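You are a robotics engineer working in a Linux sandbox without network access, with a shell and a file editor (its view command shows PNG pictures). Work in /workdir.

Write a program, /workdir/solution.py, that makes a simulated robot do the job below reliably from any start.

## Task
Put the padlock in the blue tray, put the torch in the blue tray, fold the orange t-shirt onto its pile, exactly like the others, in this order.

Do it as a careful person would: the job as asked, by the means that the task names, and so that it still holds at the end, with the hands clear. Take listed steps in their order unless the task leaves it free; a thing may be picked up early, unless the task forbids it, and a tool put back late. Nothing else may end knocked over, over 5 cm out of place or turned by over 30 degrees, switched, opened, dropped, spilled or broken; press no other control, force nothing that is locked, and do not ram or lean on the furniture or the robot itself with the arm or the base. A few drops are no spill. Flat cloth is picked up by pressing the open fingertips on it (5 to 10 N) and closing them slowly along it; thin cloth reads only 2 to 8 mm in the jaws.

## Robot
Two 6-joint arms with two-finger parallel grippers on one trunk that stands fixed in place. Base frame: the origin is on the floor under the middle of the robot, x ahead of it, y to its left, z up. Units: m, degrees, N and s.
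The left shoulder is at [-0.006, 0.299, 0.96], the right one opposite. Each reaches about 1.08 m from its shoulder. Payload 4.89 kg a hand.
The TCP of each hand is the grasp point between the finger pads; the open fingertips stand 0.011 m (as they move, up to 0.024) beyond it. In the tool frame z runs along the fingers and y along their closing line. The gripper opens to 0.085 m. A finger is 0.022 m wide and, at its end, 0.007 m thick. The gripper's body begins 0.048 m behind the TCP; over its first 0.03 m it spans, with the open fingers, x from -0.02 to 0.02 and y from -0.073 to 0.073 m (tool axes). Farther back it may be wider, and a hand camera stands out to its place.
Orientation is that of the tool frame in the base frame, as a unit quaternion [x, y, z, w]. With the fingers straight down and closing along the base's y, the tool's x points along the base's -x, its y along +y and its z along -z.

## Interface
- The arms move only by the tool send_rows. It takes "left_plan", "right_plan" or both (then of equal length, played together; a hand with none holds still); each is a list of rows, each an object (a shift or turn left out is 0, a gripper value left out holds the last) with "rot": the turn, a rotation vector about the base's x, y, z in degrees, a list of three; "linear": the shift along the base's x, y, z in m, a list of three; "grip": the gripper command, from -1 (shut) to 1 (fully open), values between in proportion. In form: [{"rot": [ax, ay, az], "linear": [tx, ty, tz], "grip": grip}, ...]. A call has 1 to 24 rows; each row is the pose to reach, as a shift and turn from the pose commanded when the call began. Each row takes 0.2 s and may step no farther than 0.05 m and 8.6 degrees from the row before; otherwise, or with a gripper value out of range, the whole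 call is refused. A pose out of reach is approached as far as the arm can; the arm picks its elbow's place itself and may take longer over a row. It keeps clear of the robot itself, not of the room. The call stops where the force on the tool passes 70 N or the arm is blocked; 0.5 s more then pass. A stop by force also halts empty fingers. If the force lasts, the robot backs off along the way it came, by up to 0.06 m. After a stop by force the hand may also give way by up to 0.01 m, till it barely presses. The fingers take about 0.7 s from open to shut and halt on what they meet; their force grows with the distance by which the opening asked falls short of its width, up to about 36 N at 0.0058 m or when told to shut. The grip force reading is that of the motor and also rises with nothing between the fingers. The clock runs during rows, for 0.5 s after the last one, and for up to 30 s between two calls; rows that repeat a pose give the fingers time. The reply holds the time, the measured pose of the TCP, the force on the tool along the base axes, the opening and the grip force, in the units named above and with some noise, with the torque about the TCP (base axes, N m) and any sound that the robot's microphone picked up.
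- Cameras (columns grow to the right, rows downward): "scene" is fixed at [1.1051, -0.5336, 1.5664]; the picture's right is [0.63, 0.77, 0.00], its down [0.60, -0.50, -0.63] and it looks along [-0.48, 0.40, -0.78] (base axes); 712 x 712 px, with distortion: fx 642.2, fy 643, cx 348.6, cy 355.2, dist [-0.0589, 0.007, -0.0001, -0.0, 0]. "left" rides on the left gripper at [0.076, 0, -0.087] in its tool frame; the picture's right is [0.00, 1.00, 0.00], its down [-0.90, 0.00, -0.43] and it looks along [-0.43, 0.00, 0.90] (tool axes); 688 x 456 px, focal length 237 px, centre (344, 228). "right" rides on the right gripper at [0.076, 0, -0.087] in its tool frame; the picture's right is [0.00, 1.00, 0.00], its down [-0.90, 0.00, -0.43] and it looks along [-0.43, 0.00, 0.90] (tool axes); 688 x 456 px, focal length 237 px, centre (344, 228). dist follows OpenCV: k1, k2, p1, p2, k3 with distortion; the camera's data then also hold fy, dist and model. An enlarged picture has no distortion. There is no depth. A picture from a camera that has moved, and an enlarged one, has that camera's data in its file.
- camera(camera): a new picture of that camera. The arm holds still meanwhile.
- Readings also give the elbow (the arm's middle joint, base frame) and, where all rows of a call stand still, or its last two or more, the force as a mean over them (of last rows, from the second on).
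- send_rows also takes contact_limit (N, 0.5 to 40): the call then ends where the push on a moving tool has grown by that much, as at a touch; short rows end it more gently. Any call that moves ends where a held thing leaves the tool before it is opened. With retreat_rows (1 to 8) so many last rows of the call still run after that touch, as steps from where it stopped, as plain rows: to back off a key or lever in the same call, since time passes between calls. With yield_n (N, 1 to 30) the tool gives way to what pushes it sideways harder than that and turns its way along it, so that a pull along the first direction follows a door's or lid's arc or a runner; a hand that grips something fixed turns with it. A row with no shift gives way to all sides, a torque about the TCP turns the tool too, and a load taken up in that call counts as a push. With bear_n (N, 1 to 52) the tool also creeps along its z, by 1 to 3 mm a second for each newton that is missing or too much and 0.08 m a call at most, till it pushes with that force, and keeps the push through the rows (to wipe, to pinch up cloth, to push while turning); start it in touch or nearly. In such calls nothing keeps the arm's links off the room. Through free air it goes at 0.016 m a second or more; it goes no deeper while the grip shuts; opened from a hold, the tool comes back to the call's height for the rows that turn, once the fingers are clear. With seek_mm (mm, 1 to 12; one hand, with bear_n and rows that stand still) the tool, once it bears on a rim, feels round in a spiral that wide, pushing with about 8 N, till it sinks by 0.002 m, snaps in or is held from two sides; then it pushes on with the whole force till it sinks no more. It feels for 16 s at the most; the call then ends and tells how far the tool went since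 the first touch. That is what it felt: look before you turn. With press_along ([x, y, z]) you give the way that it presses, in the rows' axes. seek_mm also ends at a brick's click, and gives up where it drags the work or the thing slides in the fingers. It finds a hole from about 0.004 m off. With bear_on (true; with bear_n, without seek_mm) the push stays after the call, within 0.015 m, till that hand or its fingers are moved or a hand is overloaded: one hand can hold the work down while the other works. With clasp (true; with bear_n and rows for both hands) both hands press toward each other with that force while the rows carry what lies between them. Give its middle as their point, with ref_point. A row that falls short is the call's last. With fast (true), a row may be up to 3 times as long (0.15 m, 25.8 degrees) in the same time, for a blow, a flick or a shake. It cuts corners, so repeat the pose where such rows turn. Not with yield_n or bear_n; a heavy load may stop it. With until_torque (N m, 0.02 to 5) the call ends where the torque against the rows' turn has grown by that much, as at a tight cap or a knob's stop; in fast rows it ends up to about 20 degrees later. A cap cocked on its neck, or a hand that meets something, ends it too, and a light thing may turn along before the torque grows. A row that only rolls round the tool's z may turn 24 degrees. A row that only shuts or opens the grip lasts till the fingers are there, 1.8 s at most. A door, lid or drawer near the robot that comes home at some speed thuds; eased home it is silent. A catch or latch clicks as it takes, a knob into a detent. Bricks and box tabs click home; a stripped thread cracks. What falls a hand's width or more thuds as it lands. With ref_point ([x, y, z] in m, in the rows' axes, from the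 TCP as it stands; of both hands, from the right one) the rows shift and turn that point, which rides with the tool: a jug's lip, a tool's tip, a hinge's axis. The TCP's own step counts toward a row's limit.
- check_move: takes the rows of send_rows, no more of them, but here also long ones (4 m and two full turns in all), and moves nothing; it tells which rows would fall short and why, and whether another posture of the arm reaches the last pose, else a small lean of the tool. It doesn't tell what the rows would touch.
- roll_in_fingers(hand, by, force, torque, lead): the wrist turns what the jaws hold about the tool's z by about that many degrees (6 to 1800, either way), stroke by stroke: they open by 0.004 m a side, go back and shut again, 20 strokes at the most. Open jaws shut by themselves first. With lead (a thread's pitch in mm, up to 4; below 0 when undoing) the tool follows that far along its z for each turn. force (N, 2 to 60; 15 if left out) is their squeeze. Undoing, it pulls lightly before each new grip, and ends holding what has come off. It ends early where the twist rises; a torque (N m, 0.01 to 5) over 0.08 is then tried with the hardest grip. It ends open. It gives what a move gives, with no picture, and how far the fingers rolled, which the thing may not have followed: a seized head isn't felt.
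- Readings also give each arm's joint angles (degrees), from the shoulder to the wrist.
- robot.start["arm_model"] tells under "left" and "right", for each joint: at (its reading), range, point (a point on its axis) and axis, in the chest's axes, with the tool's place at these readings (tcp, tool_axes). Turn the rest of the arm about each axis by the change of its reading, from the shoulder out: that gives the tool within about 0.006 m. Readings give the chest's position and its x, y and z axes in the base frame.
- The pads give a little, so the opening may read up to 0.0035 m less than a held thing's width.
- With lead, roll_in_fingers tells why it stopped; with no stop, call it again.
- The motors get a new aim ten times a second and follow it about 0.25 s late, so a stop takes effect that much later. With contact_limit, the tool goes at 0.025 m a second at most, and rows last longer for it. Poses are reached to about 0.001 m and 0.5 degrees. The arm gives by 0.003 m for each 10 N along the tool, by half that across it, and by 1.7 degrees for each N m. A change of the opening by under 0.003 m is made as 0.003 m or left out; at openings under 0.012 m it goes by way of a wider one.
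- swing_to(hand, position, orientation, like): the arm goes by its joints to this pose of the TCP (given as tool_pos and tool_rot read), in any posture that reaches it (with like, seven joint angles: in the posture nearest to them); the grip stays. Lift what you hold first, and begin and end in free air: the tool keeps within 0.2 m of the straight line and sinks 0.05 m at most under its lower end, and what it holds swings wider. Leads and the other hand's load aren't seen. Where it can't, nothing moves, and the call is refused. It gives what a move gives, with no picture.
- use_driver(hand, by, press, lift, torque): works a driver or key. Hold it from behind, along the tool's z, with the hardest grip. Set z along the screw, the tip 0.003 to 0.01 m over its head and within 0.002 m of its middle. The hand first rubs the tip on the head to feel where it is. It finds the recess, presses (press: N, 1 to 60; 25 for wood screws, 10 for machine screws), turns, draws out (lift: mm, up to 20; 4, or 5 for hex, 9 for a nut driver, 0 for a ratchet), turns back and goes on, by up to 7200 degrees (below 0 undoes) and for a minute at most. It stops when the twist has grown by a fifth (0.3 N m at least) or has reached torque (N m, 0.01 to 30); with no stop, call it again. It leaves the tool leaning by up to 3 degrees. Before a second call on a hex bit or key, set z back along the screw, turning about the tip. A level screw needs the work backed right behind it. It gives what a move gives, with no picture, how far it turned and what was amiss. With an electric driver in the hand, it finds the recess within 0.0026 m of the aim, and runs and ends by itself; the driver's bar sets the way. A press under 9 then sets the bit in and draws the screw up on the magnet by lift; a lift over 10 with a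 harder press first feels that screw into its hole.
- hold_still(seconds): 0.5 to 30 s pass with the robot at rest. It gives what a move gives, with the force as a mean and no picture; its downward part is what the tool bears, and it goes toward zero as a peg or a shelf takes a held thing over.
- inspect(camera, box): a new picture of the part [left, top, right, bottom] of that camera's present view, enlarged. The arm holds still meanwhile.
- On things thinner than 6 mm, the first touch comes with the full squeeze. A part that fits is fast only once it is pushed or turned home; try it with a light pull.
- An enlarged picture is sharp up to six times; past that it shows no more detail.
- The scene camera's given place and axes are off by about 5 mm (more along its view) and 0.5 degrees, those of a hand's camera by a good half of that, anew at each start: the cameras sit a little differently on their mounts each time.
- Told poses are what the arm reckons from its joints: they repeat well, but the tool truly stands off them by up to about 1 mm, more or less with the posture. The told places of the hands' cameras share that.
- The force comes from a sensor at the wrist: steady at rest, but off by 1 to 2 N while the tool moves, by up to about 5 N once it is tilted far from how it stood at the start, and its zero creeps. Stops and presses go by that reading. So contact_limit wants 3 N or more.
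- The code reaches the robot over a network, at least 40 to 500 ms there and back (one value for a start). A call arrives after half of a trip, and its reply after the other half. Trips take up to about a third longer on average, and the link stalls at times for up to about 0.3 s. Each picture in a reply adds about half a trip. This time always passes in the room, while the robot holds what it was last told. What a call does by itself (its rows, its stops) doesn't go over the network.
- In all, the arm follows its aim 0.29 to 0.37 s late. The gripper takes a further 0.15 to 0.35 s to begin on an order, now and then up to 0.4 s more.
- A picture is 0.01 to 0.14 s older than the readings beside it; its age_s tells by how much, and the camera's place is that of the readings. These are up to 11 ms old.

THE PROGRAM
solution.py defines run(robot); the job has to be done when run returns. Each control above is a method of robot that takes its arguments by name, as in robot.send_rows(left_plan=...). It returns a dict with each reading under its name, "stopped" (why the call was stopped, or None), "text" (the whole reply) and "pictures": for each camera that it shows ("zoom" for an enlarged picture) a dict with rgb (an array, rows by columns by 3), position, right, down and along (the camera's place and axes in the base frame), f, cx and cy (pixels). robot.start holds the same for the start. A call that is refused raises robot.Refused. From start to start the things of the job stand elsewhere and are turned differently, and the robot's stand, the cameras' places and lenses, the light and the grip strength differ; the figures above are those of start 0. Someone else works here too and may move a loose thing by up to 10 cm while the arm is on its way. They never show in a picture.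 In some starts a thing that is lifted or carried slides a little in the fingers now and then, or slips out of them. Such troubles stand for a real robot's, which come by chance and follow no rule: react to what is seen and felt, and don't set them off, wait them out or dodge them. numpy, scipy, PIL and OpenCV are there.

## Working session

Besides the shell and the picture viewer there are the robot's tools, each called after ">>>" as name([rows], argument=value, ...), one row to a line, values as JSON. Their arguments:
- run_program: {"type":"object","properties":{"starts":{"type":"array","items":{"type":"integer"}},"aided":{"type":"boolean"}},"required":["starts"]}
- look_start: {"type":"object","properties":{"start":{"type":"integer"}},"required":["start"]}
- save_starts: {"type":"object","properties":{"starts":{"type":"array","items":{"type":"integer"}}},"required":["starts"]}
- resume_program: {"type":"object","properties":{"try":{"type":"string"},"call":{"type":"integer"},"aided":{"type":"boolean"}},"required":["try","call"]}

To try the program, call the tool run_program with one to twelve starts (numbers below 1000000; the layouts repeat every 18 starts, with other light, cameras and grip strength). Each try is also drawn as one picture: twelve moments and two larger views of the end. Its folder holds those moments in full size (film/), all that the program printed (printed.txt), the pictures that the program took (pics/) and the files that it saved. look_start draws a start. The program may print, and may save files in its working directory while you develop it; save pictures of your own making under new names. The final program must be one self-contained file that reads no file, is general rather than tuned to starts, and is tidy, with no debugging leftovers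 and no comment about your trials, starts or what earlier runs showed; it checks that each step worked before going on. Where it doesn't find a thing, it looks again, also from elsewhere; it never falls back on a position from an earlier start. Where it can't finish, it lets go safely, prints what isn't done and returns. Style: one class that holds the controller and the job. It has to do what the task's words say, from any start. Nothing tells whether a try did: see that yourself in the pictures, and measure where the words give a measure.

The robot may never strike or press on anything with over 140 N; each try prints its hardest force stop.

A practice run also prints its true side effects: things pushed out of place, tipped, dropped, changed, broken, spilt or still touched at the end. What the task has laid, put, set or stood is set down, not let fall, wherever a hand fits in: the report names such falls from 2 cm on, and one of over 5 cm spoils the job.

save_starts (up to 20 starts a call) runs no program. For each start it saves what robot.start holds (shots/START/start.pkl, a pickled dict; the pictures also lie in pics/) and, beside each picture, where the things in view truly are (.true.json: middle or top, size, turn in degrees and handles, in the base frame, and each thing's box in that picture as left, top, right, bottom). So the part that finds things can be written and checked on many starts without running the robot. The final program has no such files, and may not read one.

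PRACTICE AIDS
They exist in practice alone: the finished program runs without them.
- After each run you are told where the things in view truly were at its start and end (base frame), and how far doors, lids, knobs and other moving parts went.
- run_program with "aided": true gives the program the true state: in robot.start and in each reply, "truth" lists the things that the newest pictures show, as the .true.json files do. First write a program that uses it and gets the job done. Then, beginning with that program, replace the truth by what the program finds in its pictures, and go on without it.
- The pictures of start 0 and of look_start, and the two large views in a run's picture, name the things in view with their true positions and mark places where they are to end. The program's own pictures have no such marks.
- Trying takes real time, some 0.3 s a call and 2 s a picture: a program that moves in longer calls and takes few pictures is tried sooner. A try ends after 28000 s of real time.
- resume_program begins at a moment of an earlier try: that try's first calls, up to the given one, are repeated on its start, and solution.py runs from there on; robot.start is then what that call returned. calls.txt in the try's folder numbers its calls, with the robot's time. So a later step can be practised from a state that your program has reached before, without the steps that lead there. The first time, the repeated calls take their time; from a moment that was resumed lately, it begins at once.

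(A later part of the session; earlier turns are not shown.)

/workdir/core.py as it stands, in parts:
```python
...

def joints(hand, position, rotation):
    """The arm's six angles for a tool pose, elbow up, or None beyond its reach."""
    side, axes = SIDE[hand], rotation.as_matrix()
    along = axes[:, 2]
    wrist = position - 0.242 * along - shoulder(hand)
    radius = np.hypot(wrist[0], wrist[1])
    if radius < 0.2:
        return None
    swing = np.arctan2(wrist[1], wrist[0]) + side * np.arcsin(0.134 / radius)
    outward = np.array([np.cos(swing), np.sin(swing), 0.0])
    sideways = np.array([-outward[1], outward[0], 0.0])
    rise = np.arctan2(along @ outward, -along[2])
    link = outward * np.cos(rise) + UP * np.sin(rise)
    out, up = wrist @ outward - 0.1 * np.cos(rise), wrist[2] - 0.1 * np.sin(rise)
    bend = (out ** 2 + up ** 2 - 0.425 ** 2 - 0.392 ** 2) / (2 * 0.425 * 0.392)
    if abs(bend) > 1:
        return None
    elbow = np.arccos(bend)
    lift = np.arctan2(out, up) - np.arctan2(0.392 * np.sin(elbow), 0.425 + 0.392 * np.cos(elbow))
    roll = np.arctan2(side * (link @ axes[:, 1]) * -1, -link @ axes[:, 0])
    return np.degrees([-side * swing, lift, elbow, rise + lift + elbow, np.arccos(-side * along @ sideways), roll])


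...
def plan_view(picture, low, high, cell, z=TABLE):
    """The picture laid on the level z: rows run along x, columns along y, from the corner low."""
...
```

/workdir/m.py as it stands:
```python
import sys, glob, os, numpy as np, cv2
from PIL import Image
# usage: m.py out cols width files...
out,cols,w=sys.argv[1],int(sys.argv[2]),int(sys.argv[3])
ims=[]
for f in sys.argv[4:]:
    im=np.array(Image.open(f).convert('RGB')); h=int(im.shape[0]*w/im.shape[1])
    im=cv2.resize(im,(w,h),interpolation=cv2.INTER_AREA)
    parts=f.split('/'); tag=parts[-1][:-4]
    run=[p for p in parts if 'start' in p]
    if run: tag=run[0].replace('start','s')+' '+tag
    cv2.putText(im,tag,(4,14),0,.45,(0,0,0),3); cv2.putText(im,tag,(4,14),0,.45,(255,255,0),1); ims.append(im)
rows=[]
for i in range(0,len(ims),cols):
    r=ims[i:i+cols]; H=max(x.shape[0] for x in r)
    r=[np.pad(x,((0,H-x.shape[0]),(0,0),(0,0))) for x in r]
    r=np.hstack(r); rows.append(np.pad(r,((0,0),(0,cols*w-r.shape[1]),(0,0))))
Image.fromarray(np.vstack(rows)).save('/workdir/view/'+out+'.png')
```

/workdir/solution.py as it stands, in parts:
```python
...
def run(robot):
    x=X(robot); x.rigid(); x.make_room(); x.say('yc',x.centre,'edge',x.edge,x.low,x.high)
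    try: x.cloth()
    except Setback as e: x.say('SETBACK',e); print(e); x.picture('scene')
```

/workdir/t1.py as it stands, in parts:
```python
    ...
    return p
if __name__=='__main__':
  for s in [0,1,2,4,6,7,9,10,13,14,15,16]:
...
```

```bash
cd /workdir; for s in 0 1 10 14 20 22 27 35 49 52 62 59; do echo "$s: $(grep -E '^(DIAG|SIDE|SETBACK|yc)' runs/007_start$s/log.txt | cut -c1-28 | tr '\n' ' ')"; done
cat > fin.py <<'E'
"""plan-view montage of the last pictures: fin.py run name starts..."""
import sys,glob; from t1 import *
from PIL import Image
def plan(files,low=(.3,-.75),high=(1.25,.75),cell=.003):
    acc=None
    for f in files:
        p=lp(f); v=plan_view(p,low,high,cell)
        d=np.hypot(v['x']-p['position'][0],v['y']-p['position'][1]); d[~v['seen']]=9
        if acc is None: acc,best=v['rgb'].copy(),d
        else: m=d<best; acc[m]=v['rgb'][m]; best=np.minimum(best,d)
    acc[best>8]=0
    return acc[::-1,::-1].copy()
def sheet(ims,cols,name):
    H=max(i.shape[0] for i in ims); W=max(i.shape[1] for i in ims)
    ims=[np.pad(i,((0,H-i.shape[0]+3),(0,W-i.shape[1]+3),(0,0))) for i in ims]; ims+=[0*ims[0]]*(-len(ims)%cols)
    Image.fromarray(np.vstack([np.hstack(ims[i:i+cols]) for i in range(0,len(ims),cols)])).save(f'/workdir/view/{name}.png')
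def tag(im,t): cv2.putText(im,t,(4,16),0,.55,(0,0,0),3); cv2.putText(im,t,(4,16),0,.55,(255,255,0),1); return im
if __name__=='__main__':
    ims=[]
    for s in sys.argv[3:]:
        fs=[f for f in sorted(glob.glob(f'runs/{sys.argv[1]}_start{s}/pics/*.png')) if 'scene' not in f][-2:]
        c=np.mean([lp(f)['position'][1] for f in fs])
        ims.append(tag(plan(fs,(.35,c-.55),(1.15,c+.55),.0022),s))
    sheet(ims,3,sys.argv[2])
E
python3 fin.py 007 a 1 10 14 20 22 27 35 49 52 62 59
```

```text
0: yc -0.2639999999999998 edge  SETBACK a place is out of re 
1: yc 0.01641049199201927 edge  DIAG 0.7400131890716544 SIDE 0.5489182634964881 
10: yc 0.09326151651342196 edge  DIAG 0.7539056041707078 SIDE 0.4852051524870691 
14: yc 0.14471951271368455 edge  DIAG 0.7717110534390446 SIDE 0.575016808449979 
20: yc -0.05350001525878878 edge DIAG 0.6785021296945205 SIDE 0.5787084758321758 
22: yc -0.09199999999999975 edge DIAG 0.7002103541079637 SIDE 0.5614185337161572 
27: yc 0.14549996948241667 edge  DIAG 0.7477313488145325 SIDE 0.5984073863180501 
35: SETBACK the torch has been m yc 0.23749999999999488 edge  DIAG 0.7019137482625625 SIDE 0.7360084917988379 
49: SETBACK the padlock slipped  yc -0.11249999999999977 edge DIAG 0.7225056816385599 SIDE 0.43301831370047156 
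52: SETBACK the padlock slipped  yc 0.15471951271368456 edge  DIAG 0.6719064964710492 SIDE 0.39043283673379725 
62: yc -0.09949999999999981 edge DIAG 0.7598105882389373 SIDE 0.6007141499914914 
59: yc -0.0030804443359372935 ed DIAG 0.6792097540524576 SIDE 0.573637176270855 
```

View /workdir/view/a.png

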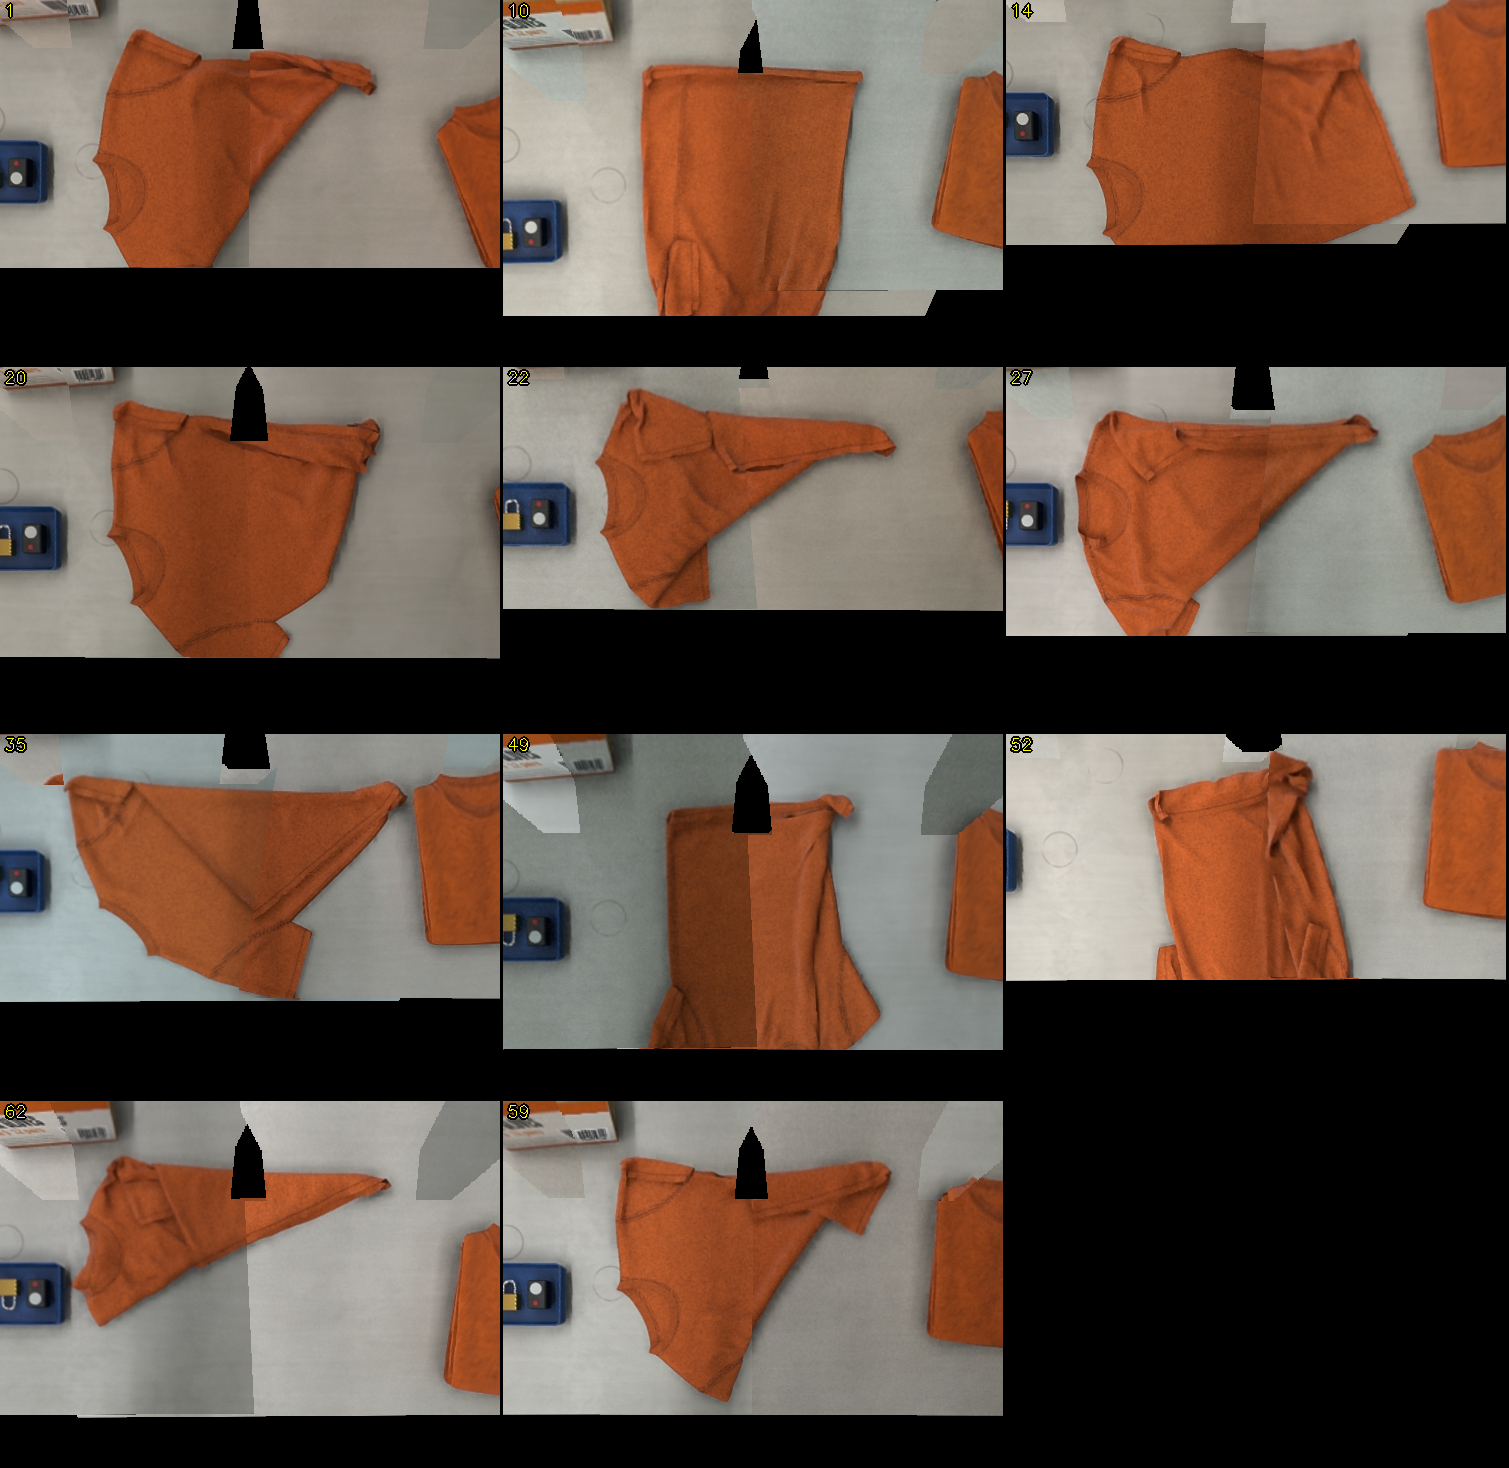

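```bash
cd /workdir && for s in 1 14 27 10 35; do echo == $s; grep -A100 "^yc" runs/007_start$s/log.txt | cut -c1-230 | sed 's/\([0-9]\)\.\([0-9][0-9]\)[0-9]*/\1.\2/g; s/0\././g; s/F\[[^]]*\]//g; s/, /,/g' | grep -v "haul_pair.*raised" ; done; python3 - <<'E'
import glob,subprocess
fs=[]
for s in (1,14,27,10):
    p=sorted(glob.glob(f'/workdir/runs/007_start{s}/pics/*.png'))
    fs+=p[-6:-2]
subprocess.run(['python3','m.py','a','4','470']+fs)
E
```

```text
== 1
yc .01 edge .50 -.37 .45
[  107] t=58.8 take_heap<cloth n=5 | l [.50,.54,1.20]  w85.1 | r [.77,-.08,1.15]  w85.1
   pic 052_right.png take_heap<cloth [[.69,-.01,.74],[.80,-.08,.74],[.69,-.14,.74],[.76,-.00,.74]] [.92,-.16,.74] .13
[  198] t=63.5 take_heap<cloth n=11 | r [.79,-.10,.83]  w6.3
[  345] t=69.9 haul<take_lowest<cloth n=24 | l [.59,.43,1.08]  w85.1 | r [.70,-.21,1.01]  w6.3
[  387] t=72.5 haul<take_lowest<cloth n=5 | l [.64,.14,1.00]  w85.1 | r [.71,-.26,1.02]  w6.3
   pic 058_left.png take_lowest<cloth [[.62,-.23,.74],[.73,-.28,.78],[.66,-.04,.74],[.58,-.06,.74]] [.77,.05,.74] .23
[  436] t=75.9 pinch<pinch_tip<take_lowest n=12 | l [.58,.04,.76]  w3.7
[  555] t=82.3 haul<take_lowest<cloth n=24 | l [.71,.27,1.21]  w3.0 | r [.61,-.25,1.04]  w85.1
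[  581] t=84.5 haul<take_lowest<cloth n=3 | l [.71,.30,1.21]  w3.0 | r [.64,-.11,1.00]  w85.1
   pic 064_right.png take_lowest<cloth [[.74,.05,.74],[.65,-.14,.74],[.70,.15,.74],[.65,.29,1.04]] [.65,.34,1.01] .27
[  648] t=88.9 pinch<pinch_tip<take_lowest n=12 | r [.65,-.13,.76]  w5.9
[  869] t=94.6 haul<take_lowest<cloth n=24 | l [.61,.28,1.04]  w85.1 | r [.71,-.24,1.25]  w3.7
[  924] t=96.9 haul<take_lowest<cloth n=3 | l [.64,.14,1.00]  w85.1 | r [.71,-.26,1.25]  w3.3
   pic 070_left.png take_lowest<cloth [[.69,-.30,.80],[.70,-.3,1.21],[.72,-.17,.74],[.53,.08,.74]] [.76,.07,.74] .24
[ 1011] t=10.3 pinch<pinch_tip<take_lowest n=12 | l [.63,.14,.76]  w4.8
[ 1085] t=103.9 haul<haul_pair<cloth n=10 | l [.53,.33,1.29]  w4.1 | r [.53,-.30,1.30]  w3.3
[ 1145] t=107.1 stretch<cloth n=3 | l [.53,.38,1.29]  w4.1 | r [.53,-.35,1.3]  w3.3
     !! ["stopped in row 2 (left hand): the force on the tool changed by as much as was asked; the commanded pose now lies on the row's line,as far along as the tool got"]
DIAG .74
[ 1241] t=11.9 haul<haul_pair<cloth n=11 | l [.98,.37,.84]  w4.1 | r [.99,-.34,.84]  w3.3
[ 1349] t=115.0 cloth n=9 | l [.73,-.02,1.1]  w85.1
   pic 079_left.png cloth [[.69,-.09,.75],[.97,-.36,.79],[.65,-.00,.74],[.91,.38,.75]] [.86,.3,.74] .54
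[ 1423] t=119.2 pinch<pinch_tip<cloth n=12 | l [.67,-.02,.76]  w3.7
S2 [ .65 -.03 ]
[ 1493] t=123.5 haul<haul_pair<cloth n=13 | l [.50,.22,1.44]  w3.7 | r [.50,-.19,1.44]  w3.0
[ 1542] t=127.2 stretch<cloth n=4 | l [.50,.29,1.44]  w3.7 | r [.50,-.25,1.44]  w3.3
     !! ["stopped in row 2 (left hand): the force on the tool changed by as much as was asked; the commanded pose now lies on the row's line,as far along as the tool got"]
SIDE .54
   pic 084_scene.png cloth [[.48,.14,1.39],[.48,-.26,1.39],[.49,.29,1.41],[.55,.16,.86]] [.53,.28,1.06] .11
[ 1600] t=132.4 haul<haul_pair<cloth n=17 | l [1.04,.28,.79]  w3.7 | r [.96,-.24,.79]  w3.3
[ 1619] t=135.8 cloth n=6 | l [.80,.22,1.15]  w85.1 | r [.80,-.19,1.15]  w84.7
   pic 088_left.png cloth [[.98,.11,.74],[.94,-.25,.74],[1.06,.27,.75],[.48,.15,.69]] [.72,.32,.74] .55
   pic 089_right.png cloth [[.98,.11,.74],[.94,-.25,.74],[1.06,.27,.75],[.48,.15,.69]] [.72,.32,.74] .55
== 14
yc .14 edge .59 -.24 .56
[   98] t=55.8 take_heap<cloth n=6 | l [.5,.55,1.2]  w85.2 | r [.77,-.03,1.16]  w85.2
   pic 051_right.png take_heap<cloth [[.80,-.02,.74],[.92,-.08,.74],[.81,-.15,.74],[.87,-.00,.74]] [1.04,-.16,.74] .13
[  178] t=6.4 take_heap<cloth n=11 | r [.89,-.10,.83]  w5.7
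[  339] t=66.7 haul<take_lowest<cloth n=24 | l [.62,.33,1.08]  w85.2 | r [.86,-.29,1.02]  w4.8
[  386] t=69.3 haul<take_lowest<cloth n=5 | l [.73,.04,1.00]  w85.2 | r [.88,-.34,1.02]  w4.8
   pic 057_left.png take_lowest<cloth [[.77,-.29,.74],[.90,-.33,.78],[.81,-.19,.74],[.67,-.09,.74]] [.85,-.03,.74] .23
[  461] t=73.1 pinch<pinch_tip<take_lowest n=12 | l [.76,-.00,.76]  w6.0
[  587] t=79.4 haul<take_lowest<cloth n=24 | l [.83,.39,1.21]  w3.3 | r [.68,-.12,1.04]  w85.2
[  607] t=8.7 haul<take_lowest<cloth n=3 | l [.84,.41,1.21]  w3.3 | r [.73,.01,1.00]  w85.2
   pic 063_right.png take_lowest<cloth [[.75,.20,.74],[.83,-.04,.74],[.81,.31,.74],[.80,.37,1.07]] [.8,.44,1.01] .23
[  666] t=84.8 pinch<pinch_tip<take_lowest n=12 | r [.83,-.02,.76]  w3.3
[  793] t=9.4 haul<take_lowest<cloth n=24 | l [.70,.11,1.02]  w84.9 | r [.88,-.33,1.25]  w3.3
[  826] t=92.3 haul<take_lowest<cloth n=2 | l [.73,.04,1.00]  w84.9 | r [.88,-.34,1.25]  w3.3
   pic 069_left.png take_lowest<cloth [[.89,-.41,.86],[.88,-.35,1.23],[.87,-.22,.74],[.75,.09,.74]] [.77,-.06,.74] .21
[  869] t=95.2 pinch<pinch_tip<take_lowest n=11 | l [.75,.07,.76]  w3.9
[  918] t=98.2 haul<haul_pair<cloth n=11 | l [.62,.46,1.29]  w3.9 | r [.62,-.17,1.3]  w3.3
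[  970] t=101.9 stretch<cloth n=3 | l [.62,.53,1.29]  w3.9 | r [.62,-.24,1.30]  w3.3
     !! ["stopped in row 3 (left hand): the force on the tool changed by as much as was asked; the commanded pose now lies on the row's line,as far along as the tool got"]
DIAG .77
[ 1015] t=104.3 haul<haul_pair<cloth n=9 | l [.98,.52,.96]  w3.9 | r [.98,-.23,.96]  w3.3
[ 1101] t=109.0 cloth n=10 | l [.81,.11,1.1]  w85.2
   pic 077_left.png cloth [[.87,.02,.74],[.98,-.24,.93],[.68,.03,.74],[.98,.45,.76]] [.87,.34,.74] .49
[ 1175] t=113.5 pinch<pinch_tip<cloth n=13 | l [.70,.02,.76]  w3.6
S2 [.68 .01 ]
[ 1258] t=116.9 haul<haul_pair<cloth n=13 | l [.59,.35,1.44]  w3.6 | r [.59,-.06,1.45]  w3.3
[ 1317] t=121.0 stretch<cloth n=4 | l [.59,.43,1.44]  w3.6 | r [.59,-.14,1.45]  w3.3
     !! ["stopped in row 3 (left hand): the force on the tool changed by as much as was asked; the commanded pose now lies on the row's line,as far along as the tool got"]
SIDE .57
   pic 083_scene.png cloth [[.57,-.12,1.09],[.59,-.14,1.42],[.59,.43,1.42],[.61,.19,.78]] [.62,.41,1.08] .11
[ 1387] t=125.0 haul<haul_pair<cloth n=16 | l [1.02,.42,.79]  w3.6 | r [.97,-.13,.78]  w3.3
[ 1412] t=128.2 cloth n=6 | l [.84,.35,1.15]  w84.9 | r [.82,-.10,1.16]  w84.9
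   pic 087_left.png cloth [[.70,-.22,.74],[.98,-.1,.77],[1.03,.43,.75],[.58,.24,.55]] [.71,.45,.74] .78
   pic 088_right.png cloth [[.70,-.22,.74],[.98,-.1,.77],[1.03,.43,.75],[.58,.24,.55]] [.71,.45,.74] .78
== 27
yc .14 edge .54 -.20 .55
[  114] t=67.3 take_heap<cloth n=6 | l [.5,.55,1.19]  w84.8 | r [.77,-.00,1.16]  w85.3
   pic 052_right.png take_heap<cloth [[.73,-.07,.74],[.87,-.05,.74],[.82,-.17,.74],[.78,-.01,.74]] [1.01,-.02,.74] .13
[  210] t=72.5 take_heap<cloth n=11 | r [.86,-.06,.83]  w6.0
[  358] t=78.4 haul<take_lowest<cloth n=24 | l [.61,.38,1.08]  w84.8 | r [.78,-.25,1.02]  w4.7
[  395] t=8.3 haul<take_lowest<cloth n=5 | l [.68,.1,1.00]  w84.8 | r [.80,-.3,1.02]  w4.7
   pic 059_left.png take_lowest<cloth [[.76,-.18,.75],[.84,-.29,.81],[.79,-.08,.74],[.59,-.04,.74]] [.70,.01,.75] .23
[  486] t=84.9 pinch<pinch_tip<take_lowest n=12 | l [.60,-.02,.76]  w4.7
[  650] t=9.8 haul<take_lowest<cloth n=24 | l [.75,.4,1.21]  w4.4 | r [.67,-.05,1.02]  w85.3
[  691] t=92.2 haul<take_lowest<cloth n=2 | l [.75,.41,1.21]  w4.4 | r [.69,.01,1.00]  w85.3
   pic 065_right.png take_lowest<cloth [[.76,.23,.74],[.67,-.01,.74],[.75,.14,.74],[.76,.40,1.18]] [.73,.42,.88] .23
[  821] t=96.4 pinch<pinch_tip<take_lowest n=11 | r [.67,-.03,.76]  w3.9
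[  933] t=102.2 haul<take_lowest<cloth n=24 | l [.67,.17,1.02]  w84.8 | r [.79,-.28,1.25]  w2.9
[  950] t=103.6 haul<take_lowest<cloth n=2 | l [.69,.1,1.00]  w84.8 | r [.8,-.3,1.25]  w2.9
   pic 071_left.png take_lowest<cloth [[.74,-.30,.83],[.78,-.30,1.17],[.8,-.19,.74],[.79,.17,.75]] [.67,.07,.76] .21
[ 1029] t=108.7 pinch<pinch_tip<take_lowest n=12 | l [.79,.15,.76]  w6.5
[ 1102] t=111.9 haul<haul_pair<cloth n=11 | l [.57,.46,1.29]  w4.7 | r [.57,-.17,1.30]  w2.9
[ 1156] t=115.3 stretch<cloth n=3 | l [.57,.52,1.29]  w4.7 | r [.57,-.22,1.30]  w2.9
     !! ["stopped in row 2 (right hand): the force on the tool changed by as much as was asked; the commanded pose now lies on the row's line,as far along as the tool got"]
DIAG .74
[ 1215] t=118.4 haul<haul_pair<cloth n=10 | l [.98,.50,.89]  w4.7 | r [.98,-.21,.89]  w2.9
[ 1281] t=123.1 cloth n=9 | l [.77,.11,1.09]  w84.8
   pic 080_left.png cloth [[.8,.06,.75],[.96,-.20,.82],[.69,.12,.74],[.99,.48,.77]] [.88,.42,.74] .52
[ 1350] t=127.7 pinch<pinch_tip<cloth n=13 | l [.76,.24,.76]  w7.5
S2 [.74 .25 ]
[ 1409] t=132.1 haul<haul_pair<cloth n=13 | l [.54,.35,1.44]  w3.1 | r [.54,-.06,1.45]  w2.9
[ 1452] t=136.9 stretch<cloth n=4 | l [.54,.44,1.44]  w3.1 | r [.54,-.15,1.45]  w2.9
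     !! ["stopped in row 3 (left hand): the force on the tool changed by as much as was asked; the commanded pose now lies on the row's line,as far along as the tool got"]
SIDE .59
   pic 085_scene.png cloth [[.53,.24,1.36],[.52,-.1,1.40],[.51,.38,1.31],[.61,.31,.89]] [.53,.48,1.21] .15
[ 1500] t=141.3 haul<haul_pair<cloth n=16 | l [1.00,.43,.79]  w3.1 | r [.98,-.14,.79]  w2.9
[ 1518] t=144.6 cloth n=6 | l [.82,.35,1.14]  w85.3 | r [.78,-.1,1.15]  w85.3
   pic 089_left.png cloth [[.97,.24,.77],[.97,-.09,.75],[.91,.38,.75],[.52,.33,.70]] [.83,.51,.74] .53
   pic 090_right.png cloth [[.97,.24,.77],[.97,-.09,.75],[.91,.38,.75],[.52,.33,.70]] [.83,.51,.74] .53
== 10
yc .09 edge .45 -.29 .50
[  106] t=58.5 take_heap<cloth n=6 | l [.5,.55,1.2]  w85.2 | r [.74,-.01,1.15]  w85.2
   pic 051_right.png take_heap<cloth [[.65,-.00,.74],[.77,-.07,.74],[.66,-.13,.74],[.73,.00,.74]] [.89,-.15,.74] .13
[  197] t=63.2 take_heap<cloth n=11 | r [.76,-.09,.83]  w6.4
[  347] t=69.6 haul<take_lowest<cloth n=24 | l [.56,.47,1.08]  w85.2 | r [.65,-.17,1.01]  w5.6
[  394] t=72.3 haul<take_lowest<cloth n=5 | l [.59,.19,1.00]  w85.2 | r [.66,-.22,1.02]  w5.6
   pic 057_left.png take_lowest<cloth [[.56,-.18,.74],[.68,-.23,.78],[.62,-.00,.74],[.56,-.01,.74]] [.69,.11,.75] .21
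[  466] t=77.0 pinch<pinch_tip<take_lowest n=16 | l [.62,.12,.76]  w3.2
[  592] t=83.3 haul<take_lowest<cloth n=24 | l [.69,.34,1.21]  w3.2 | r [.57,-.17,1.04]  w85.2
[  610] t=84.6 haul<take_lowest<cloth n=3 | l [.70,.36,1.21]  w3.2 | r [.59,-.03,1.00]  w85.2
   pic 063_right.png take_lowest<cloth [[.65,.07,.74],[.43,.11,.66],[.65,.25,.79],[.74,.32,.93]] [.70,.33,1.15] .23
[  679] t=88.9 pinch<pinch_tip<take_lowest n=12 | r [.46,.10,.76]  w2.4
[  807] t=95.2 haul<take_lowest<cloth n=24 | l [.58,.33,1.04]  w85.2 | r [.66,-.19,1.25]  w2.4
[  821] t=96.5 haul<take_lowest<cloth n=3 | l [.59,.19,1.00]  w85.2 | r [.66,-.22,1.25]  w2.4
   pic 069_left.png take_lowest<cloth [[.66,-.28,.86],[.66,-.25,1.14],[.66,.07,.79],[.65,.12,.74]] [.56,.13,.76] .25
[  862] t=10.4 pinch<pinch_tip<take_lowest n=12 | l [.52,.18,.76]  w3.6
[  903] t=103.1 haul<haul_pair<cloth n=10 | l [.47,.41,1.29]  w3.2 | r [.48,-.22,1.3]  w2.4
[  954] t=106.5 stretch<cloth n=3 | l [.47,.47,1.29]  w3.2 | r [.48,-.28,1.3]  w2.8
     !! ["stopped in row 2 (left hand): the force on the tool changed by as much as was asked; the commanded pose now lies on the row's line,as far along as the tool got"]
DIAG .75
[ 1042] t=11.5 haul<haul_pair<cloth n=11 | l [.95,.45,.84]  w3.2 | r [.95,-.27,.84]  w2.4
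[ 1114] t=115.0 cloth n=9 | l [.67,.06,1.09]  w85.2
   pic 078_left.png cloth [[.66,-.07,.74],[.88,-.22,.77],[.81,.18,.75],[.75,.37,.74]] [.99,.38,.75] .54
[ 1164] t=118.3 pinch<pinch_tip<cloth n=12 | l [.61,-.00,.76]  w4.4
S2 [ .59 -.00]
[ 1229] t=122.7 haul<haul_pair<cloth n=14 | l [.44,.30,1.44]  w2.8 | r [.45,-.11,1.45]  w2.4
[ 1256] t=125.0 stretch<cloth n=4 | l [.45,.33,1.44]  w2.8 | r [.45,-.14,1.44]  w2.8
     !! ["stopped in row 1 (left hand): the force on the tool changed by as much as was asked; the commanded pose now lies on the row's line,as far along as the tool got"]
SIDE .48
   pic 083_scene.png cloth [[.45,.25,1.40],[.43,-.04,1.42],[.52,-.01,.88],[.40,.23,.88]] [.46,.09,.81] .13
[ 1336] t=129.2 haul<haul_pair<cloth n=17 | l [.96,.32,.79]  w2.8 | r [.97,-.14,.79]  w2.8
[ 1357] t=133.2 cloth n=6 | l [.76,.29,1.14]  w85.2 | r [.77,-.10,1.14]  w84.8
   pic 087_left.png cloth [[.97,.23,.74],[.96,-.04,.75],[.45,-.01,.74],[.47,.23,.76]] [.40,.09,.72] .7
   pic 088_right.png cloth [[.97,.23,.74],[.96,-.04,.75],[.45,-.01,.74],[.47,.23,.76]] [.40,.09,.72] .7
== 35
yc .23 edge .55 -.15 .64
[  130] t=79.1 take_heap<cloth n=7 | l [.49,.55,1.2]  w85.2 | r [.75,.03,1.17]  w85.2
   pic 065_right.png take_heap<cloth [[.78,.15,.74],[.90,.09,.74],[.79,.02,.74],[.85,.16,.74]] [1.03,.02,.74] .13
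[  194] t=83.1 take_heap<cloth n=11 | r [.89,.07,.83]  w7.5
[  350] t=89.7 haul<take_lowest<cloth n=24 | l [.60,.38,1.08]  w85.2 | r [.87,-.20,1.01]  w6.8
[  397] t=92.4 haul<take_lowest<cloth n=5 | l [.68,.09,1.00]  w85.2 | r [.90,-.24,1.02]  w6.8
   pic 070_left.png take_lowest<cloth [[.77,-.22,.78],[.91,-.24,.79],[.81,-.04,.74],[.65,-.08,.74]] [.68,.00,.75] .24
[  463] t=96.0 pinch<pinch_tip<take_lowest n=12 | l [.67,-.00,.76]  w4.8
[  611] t=102.6 haul<take_lowest<cloth n=24 | l [.75,.48,1.21]  w4.0 | r [.65,-.03,1.04]  w85.2
[  646] t=104.3 haul<take_lowest<cloth n=3 | l [.76,.50,1.21]  w4.0 | r [.69,.10,1.00]  w85.2
   pic 076_right.png take_lowest<cloth [[.76,.30,.74],[.74,.05,.74],[.70,.29,.74],[.73,.51,1.11]] [.72,.54,.95] .23
[  743] t=108.6 pinch<pinch_tip<take_lowest n=16 | r [.75,.05,.76]  w4.0
[  887] t=115.2 haul<take_lowest<cloth n=24 | l [.66,.16,1.02]  w85.2 | r [.9,-.23,1.25]  w2.9
[  910] t=117.3 haul<take_lowest<cloth n=2 | l [.68,.09,1.00]  w85.2 | r [.90,-.24,1.25]  w2.9
   pic 082_left.png take_lowest<cloth [[.96,-.23,.81],[.93,-.24,1.20],[.83,-.04,.77],[.71,-.05,.74]] [.70,.05,.74] .2
[  975] t=121.8 pinch<pinch_tip<take_lowest n=12 | l [.62,.04,.76]  w5.6
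[ 1049] t=126.0 haul<haul_pair<cloth n=12 | l [.57,.55,1.29]  w4.4 | r [.58,-.08,1.3]  w2.9
[ 1097] t=128.3 stretch<cloth n=3 | l [.57,.58,1.29]  w4.8 | r [.58,-.11,1.3]  w2.9
     !! ["stopped in row 2 (left hand): the force on the tool changed by as much as was asked; the commanded pose now lies on the row's line,as far along as the tool got"]
DIAG .70
[ 1156] t=131.3 haul<haul_pair<cloth n=10 | l [.99,.57,.89]  w4.4 | r [.99,-.10,.89]  w2.9
[ 1234] t=135.7 cloth n=9 | l [.77,.20,1.09]  w85.2
   pic 091_left.png cloth [[.73,.09,.74],[1.01,-.09,.85],[.77,.27,.74],[.91,.54,.74]] [1.03,.53,.74] .41
[ 1322] t=14.6 pinch<pinch_tip<cloth n=14 | l [.90,.52,.76]  w4.8
S2 [.88 .53]
[ 1390] t=145.0 haul<haul_pair<cloth n=13 | l [.55,.44,1.44]  w4.8 | r [.55,.02,1.45]  w2.9
[ 1461] t=152.5 stretch<cloth n=4 | l [.54,.60,1.44]  w4.8 | r [.55,-.13,1.45]  w2.9
     !! ["stopped in row 4 (right hand): the force on the tool changed by as much as was asked; the commanded pose now lies on the row's line,as far along as the tool got"]
SIDE .73
   pic 096_scene.png cloth [[.53,.17,1.14],[.58,-.11,1.41],[.57,.11,.97],[.55,.60,1.42]] [.57,.46,1.11] .13
[ 1513] t=157.0 haul<haul_pair<cloth n=17 | l [.99,.59,.79]  w4.8 | r [.99,-.12,.79]  w2.9
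[ 1539] t=16.4 cloth n=6 | l [.83,.43,1.15]  w85.2 | r [.76,-.03,1.16]  w85.2
   pic 099_left.png cloth [[.73,.18,.75],[.98,-.13,.74],[.56,.12,.74],[1.02,.58,.75]] [.72,.46,.74] .63
   pic 100_right.png cloth [[.73,.18,.75],[.98,-.13,.74],[.56,.12,.74],[1.02,.58,.75]] [.72,.46,.74] .63
```

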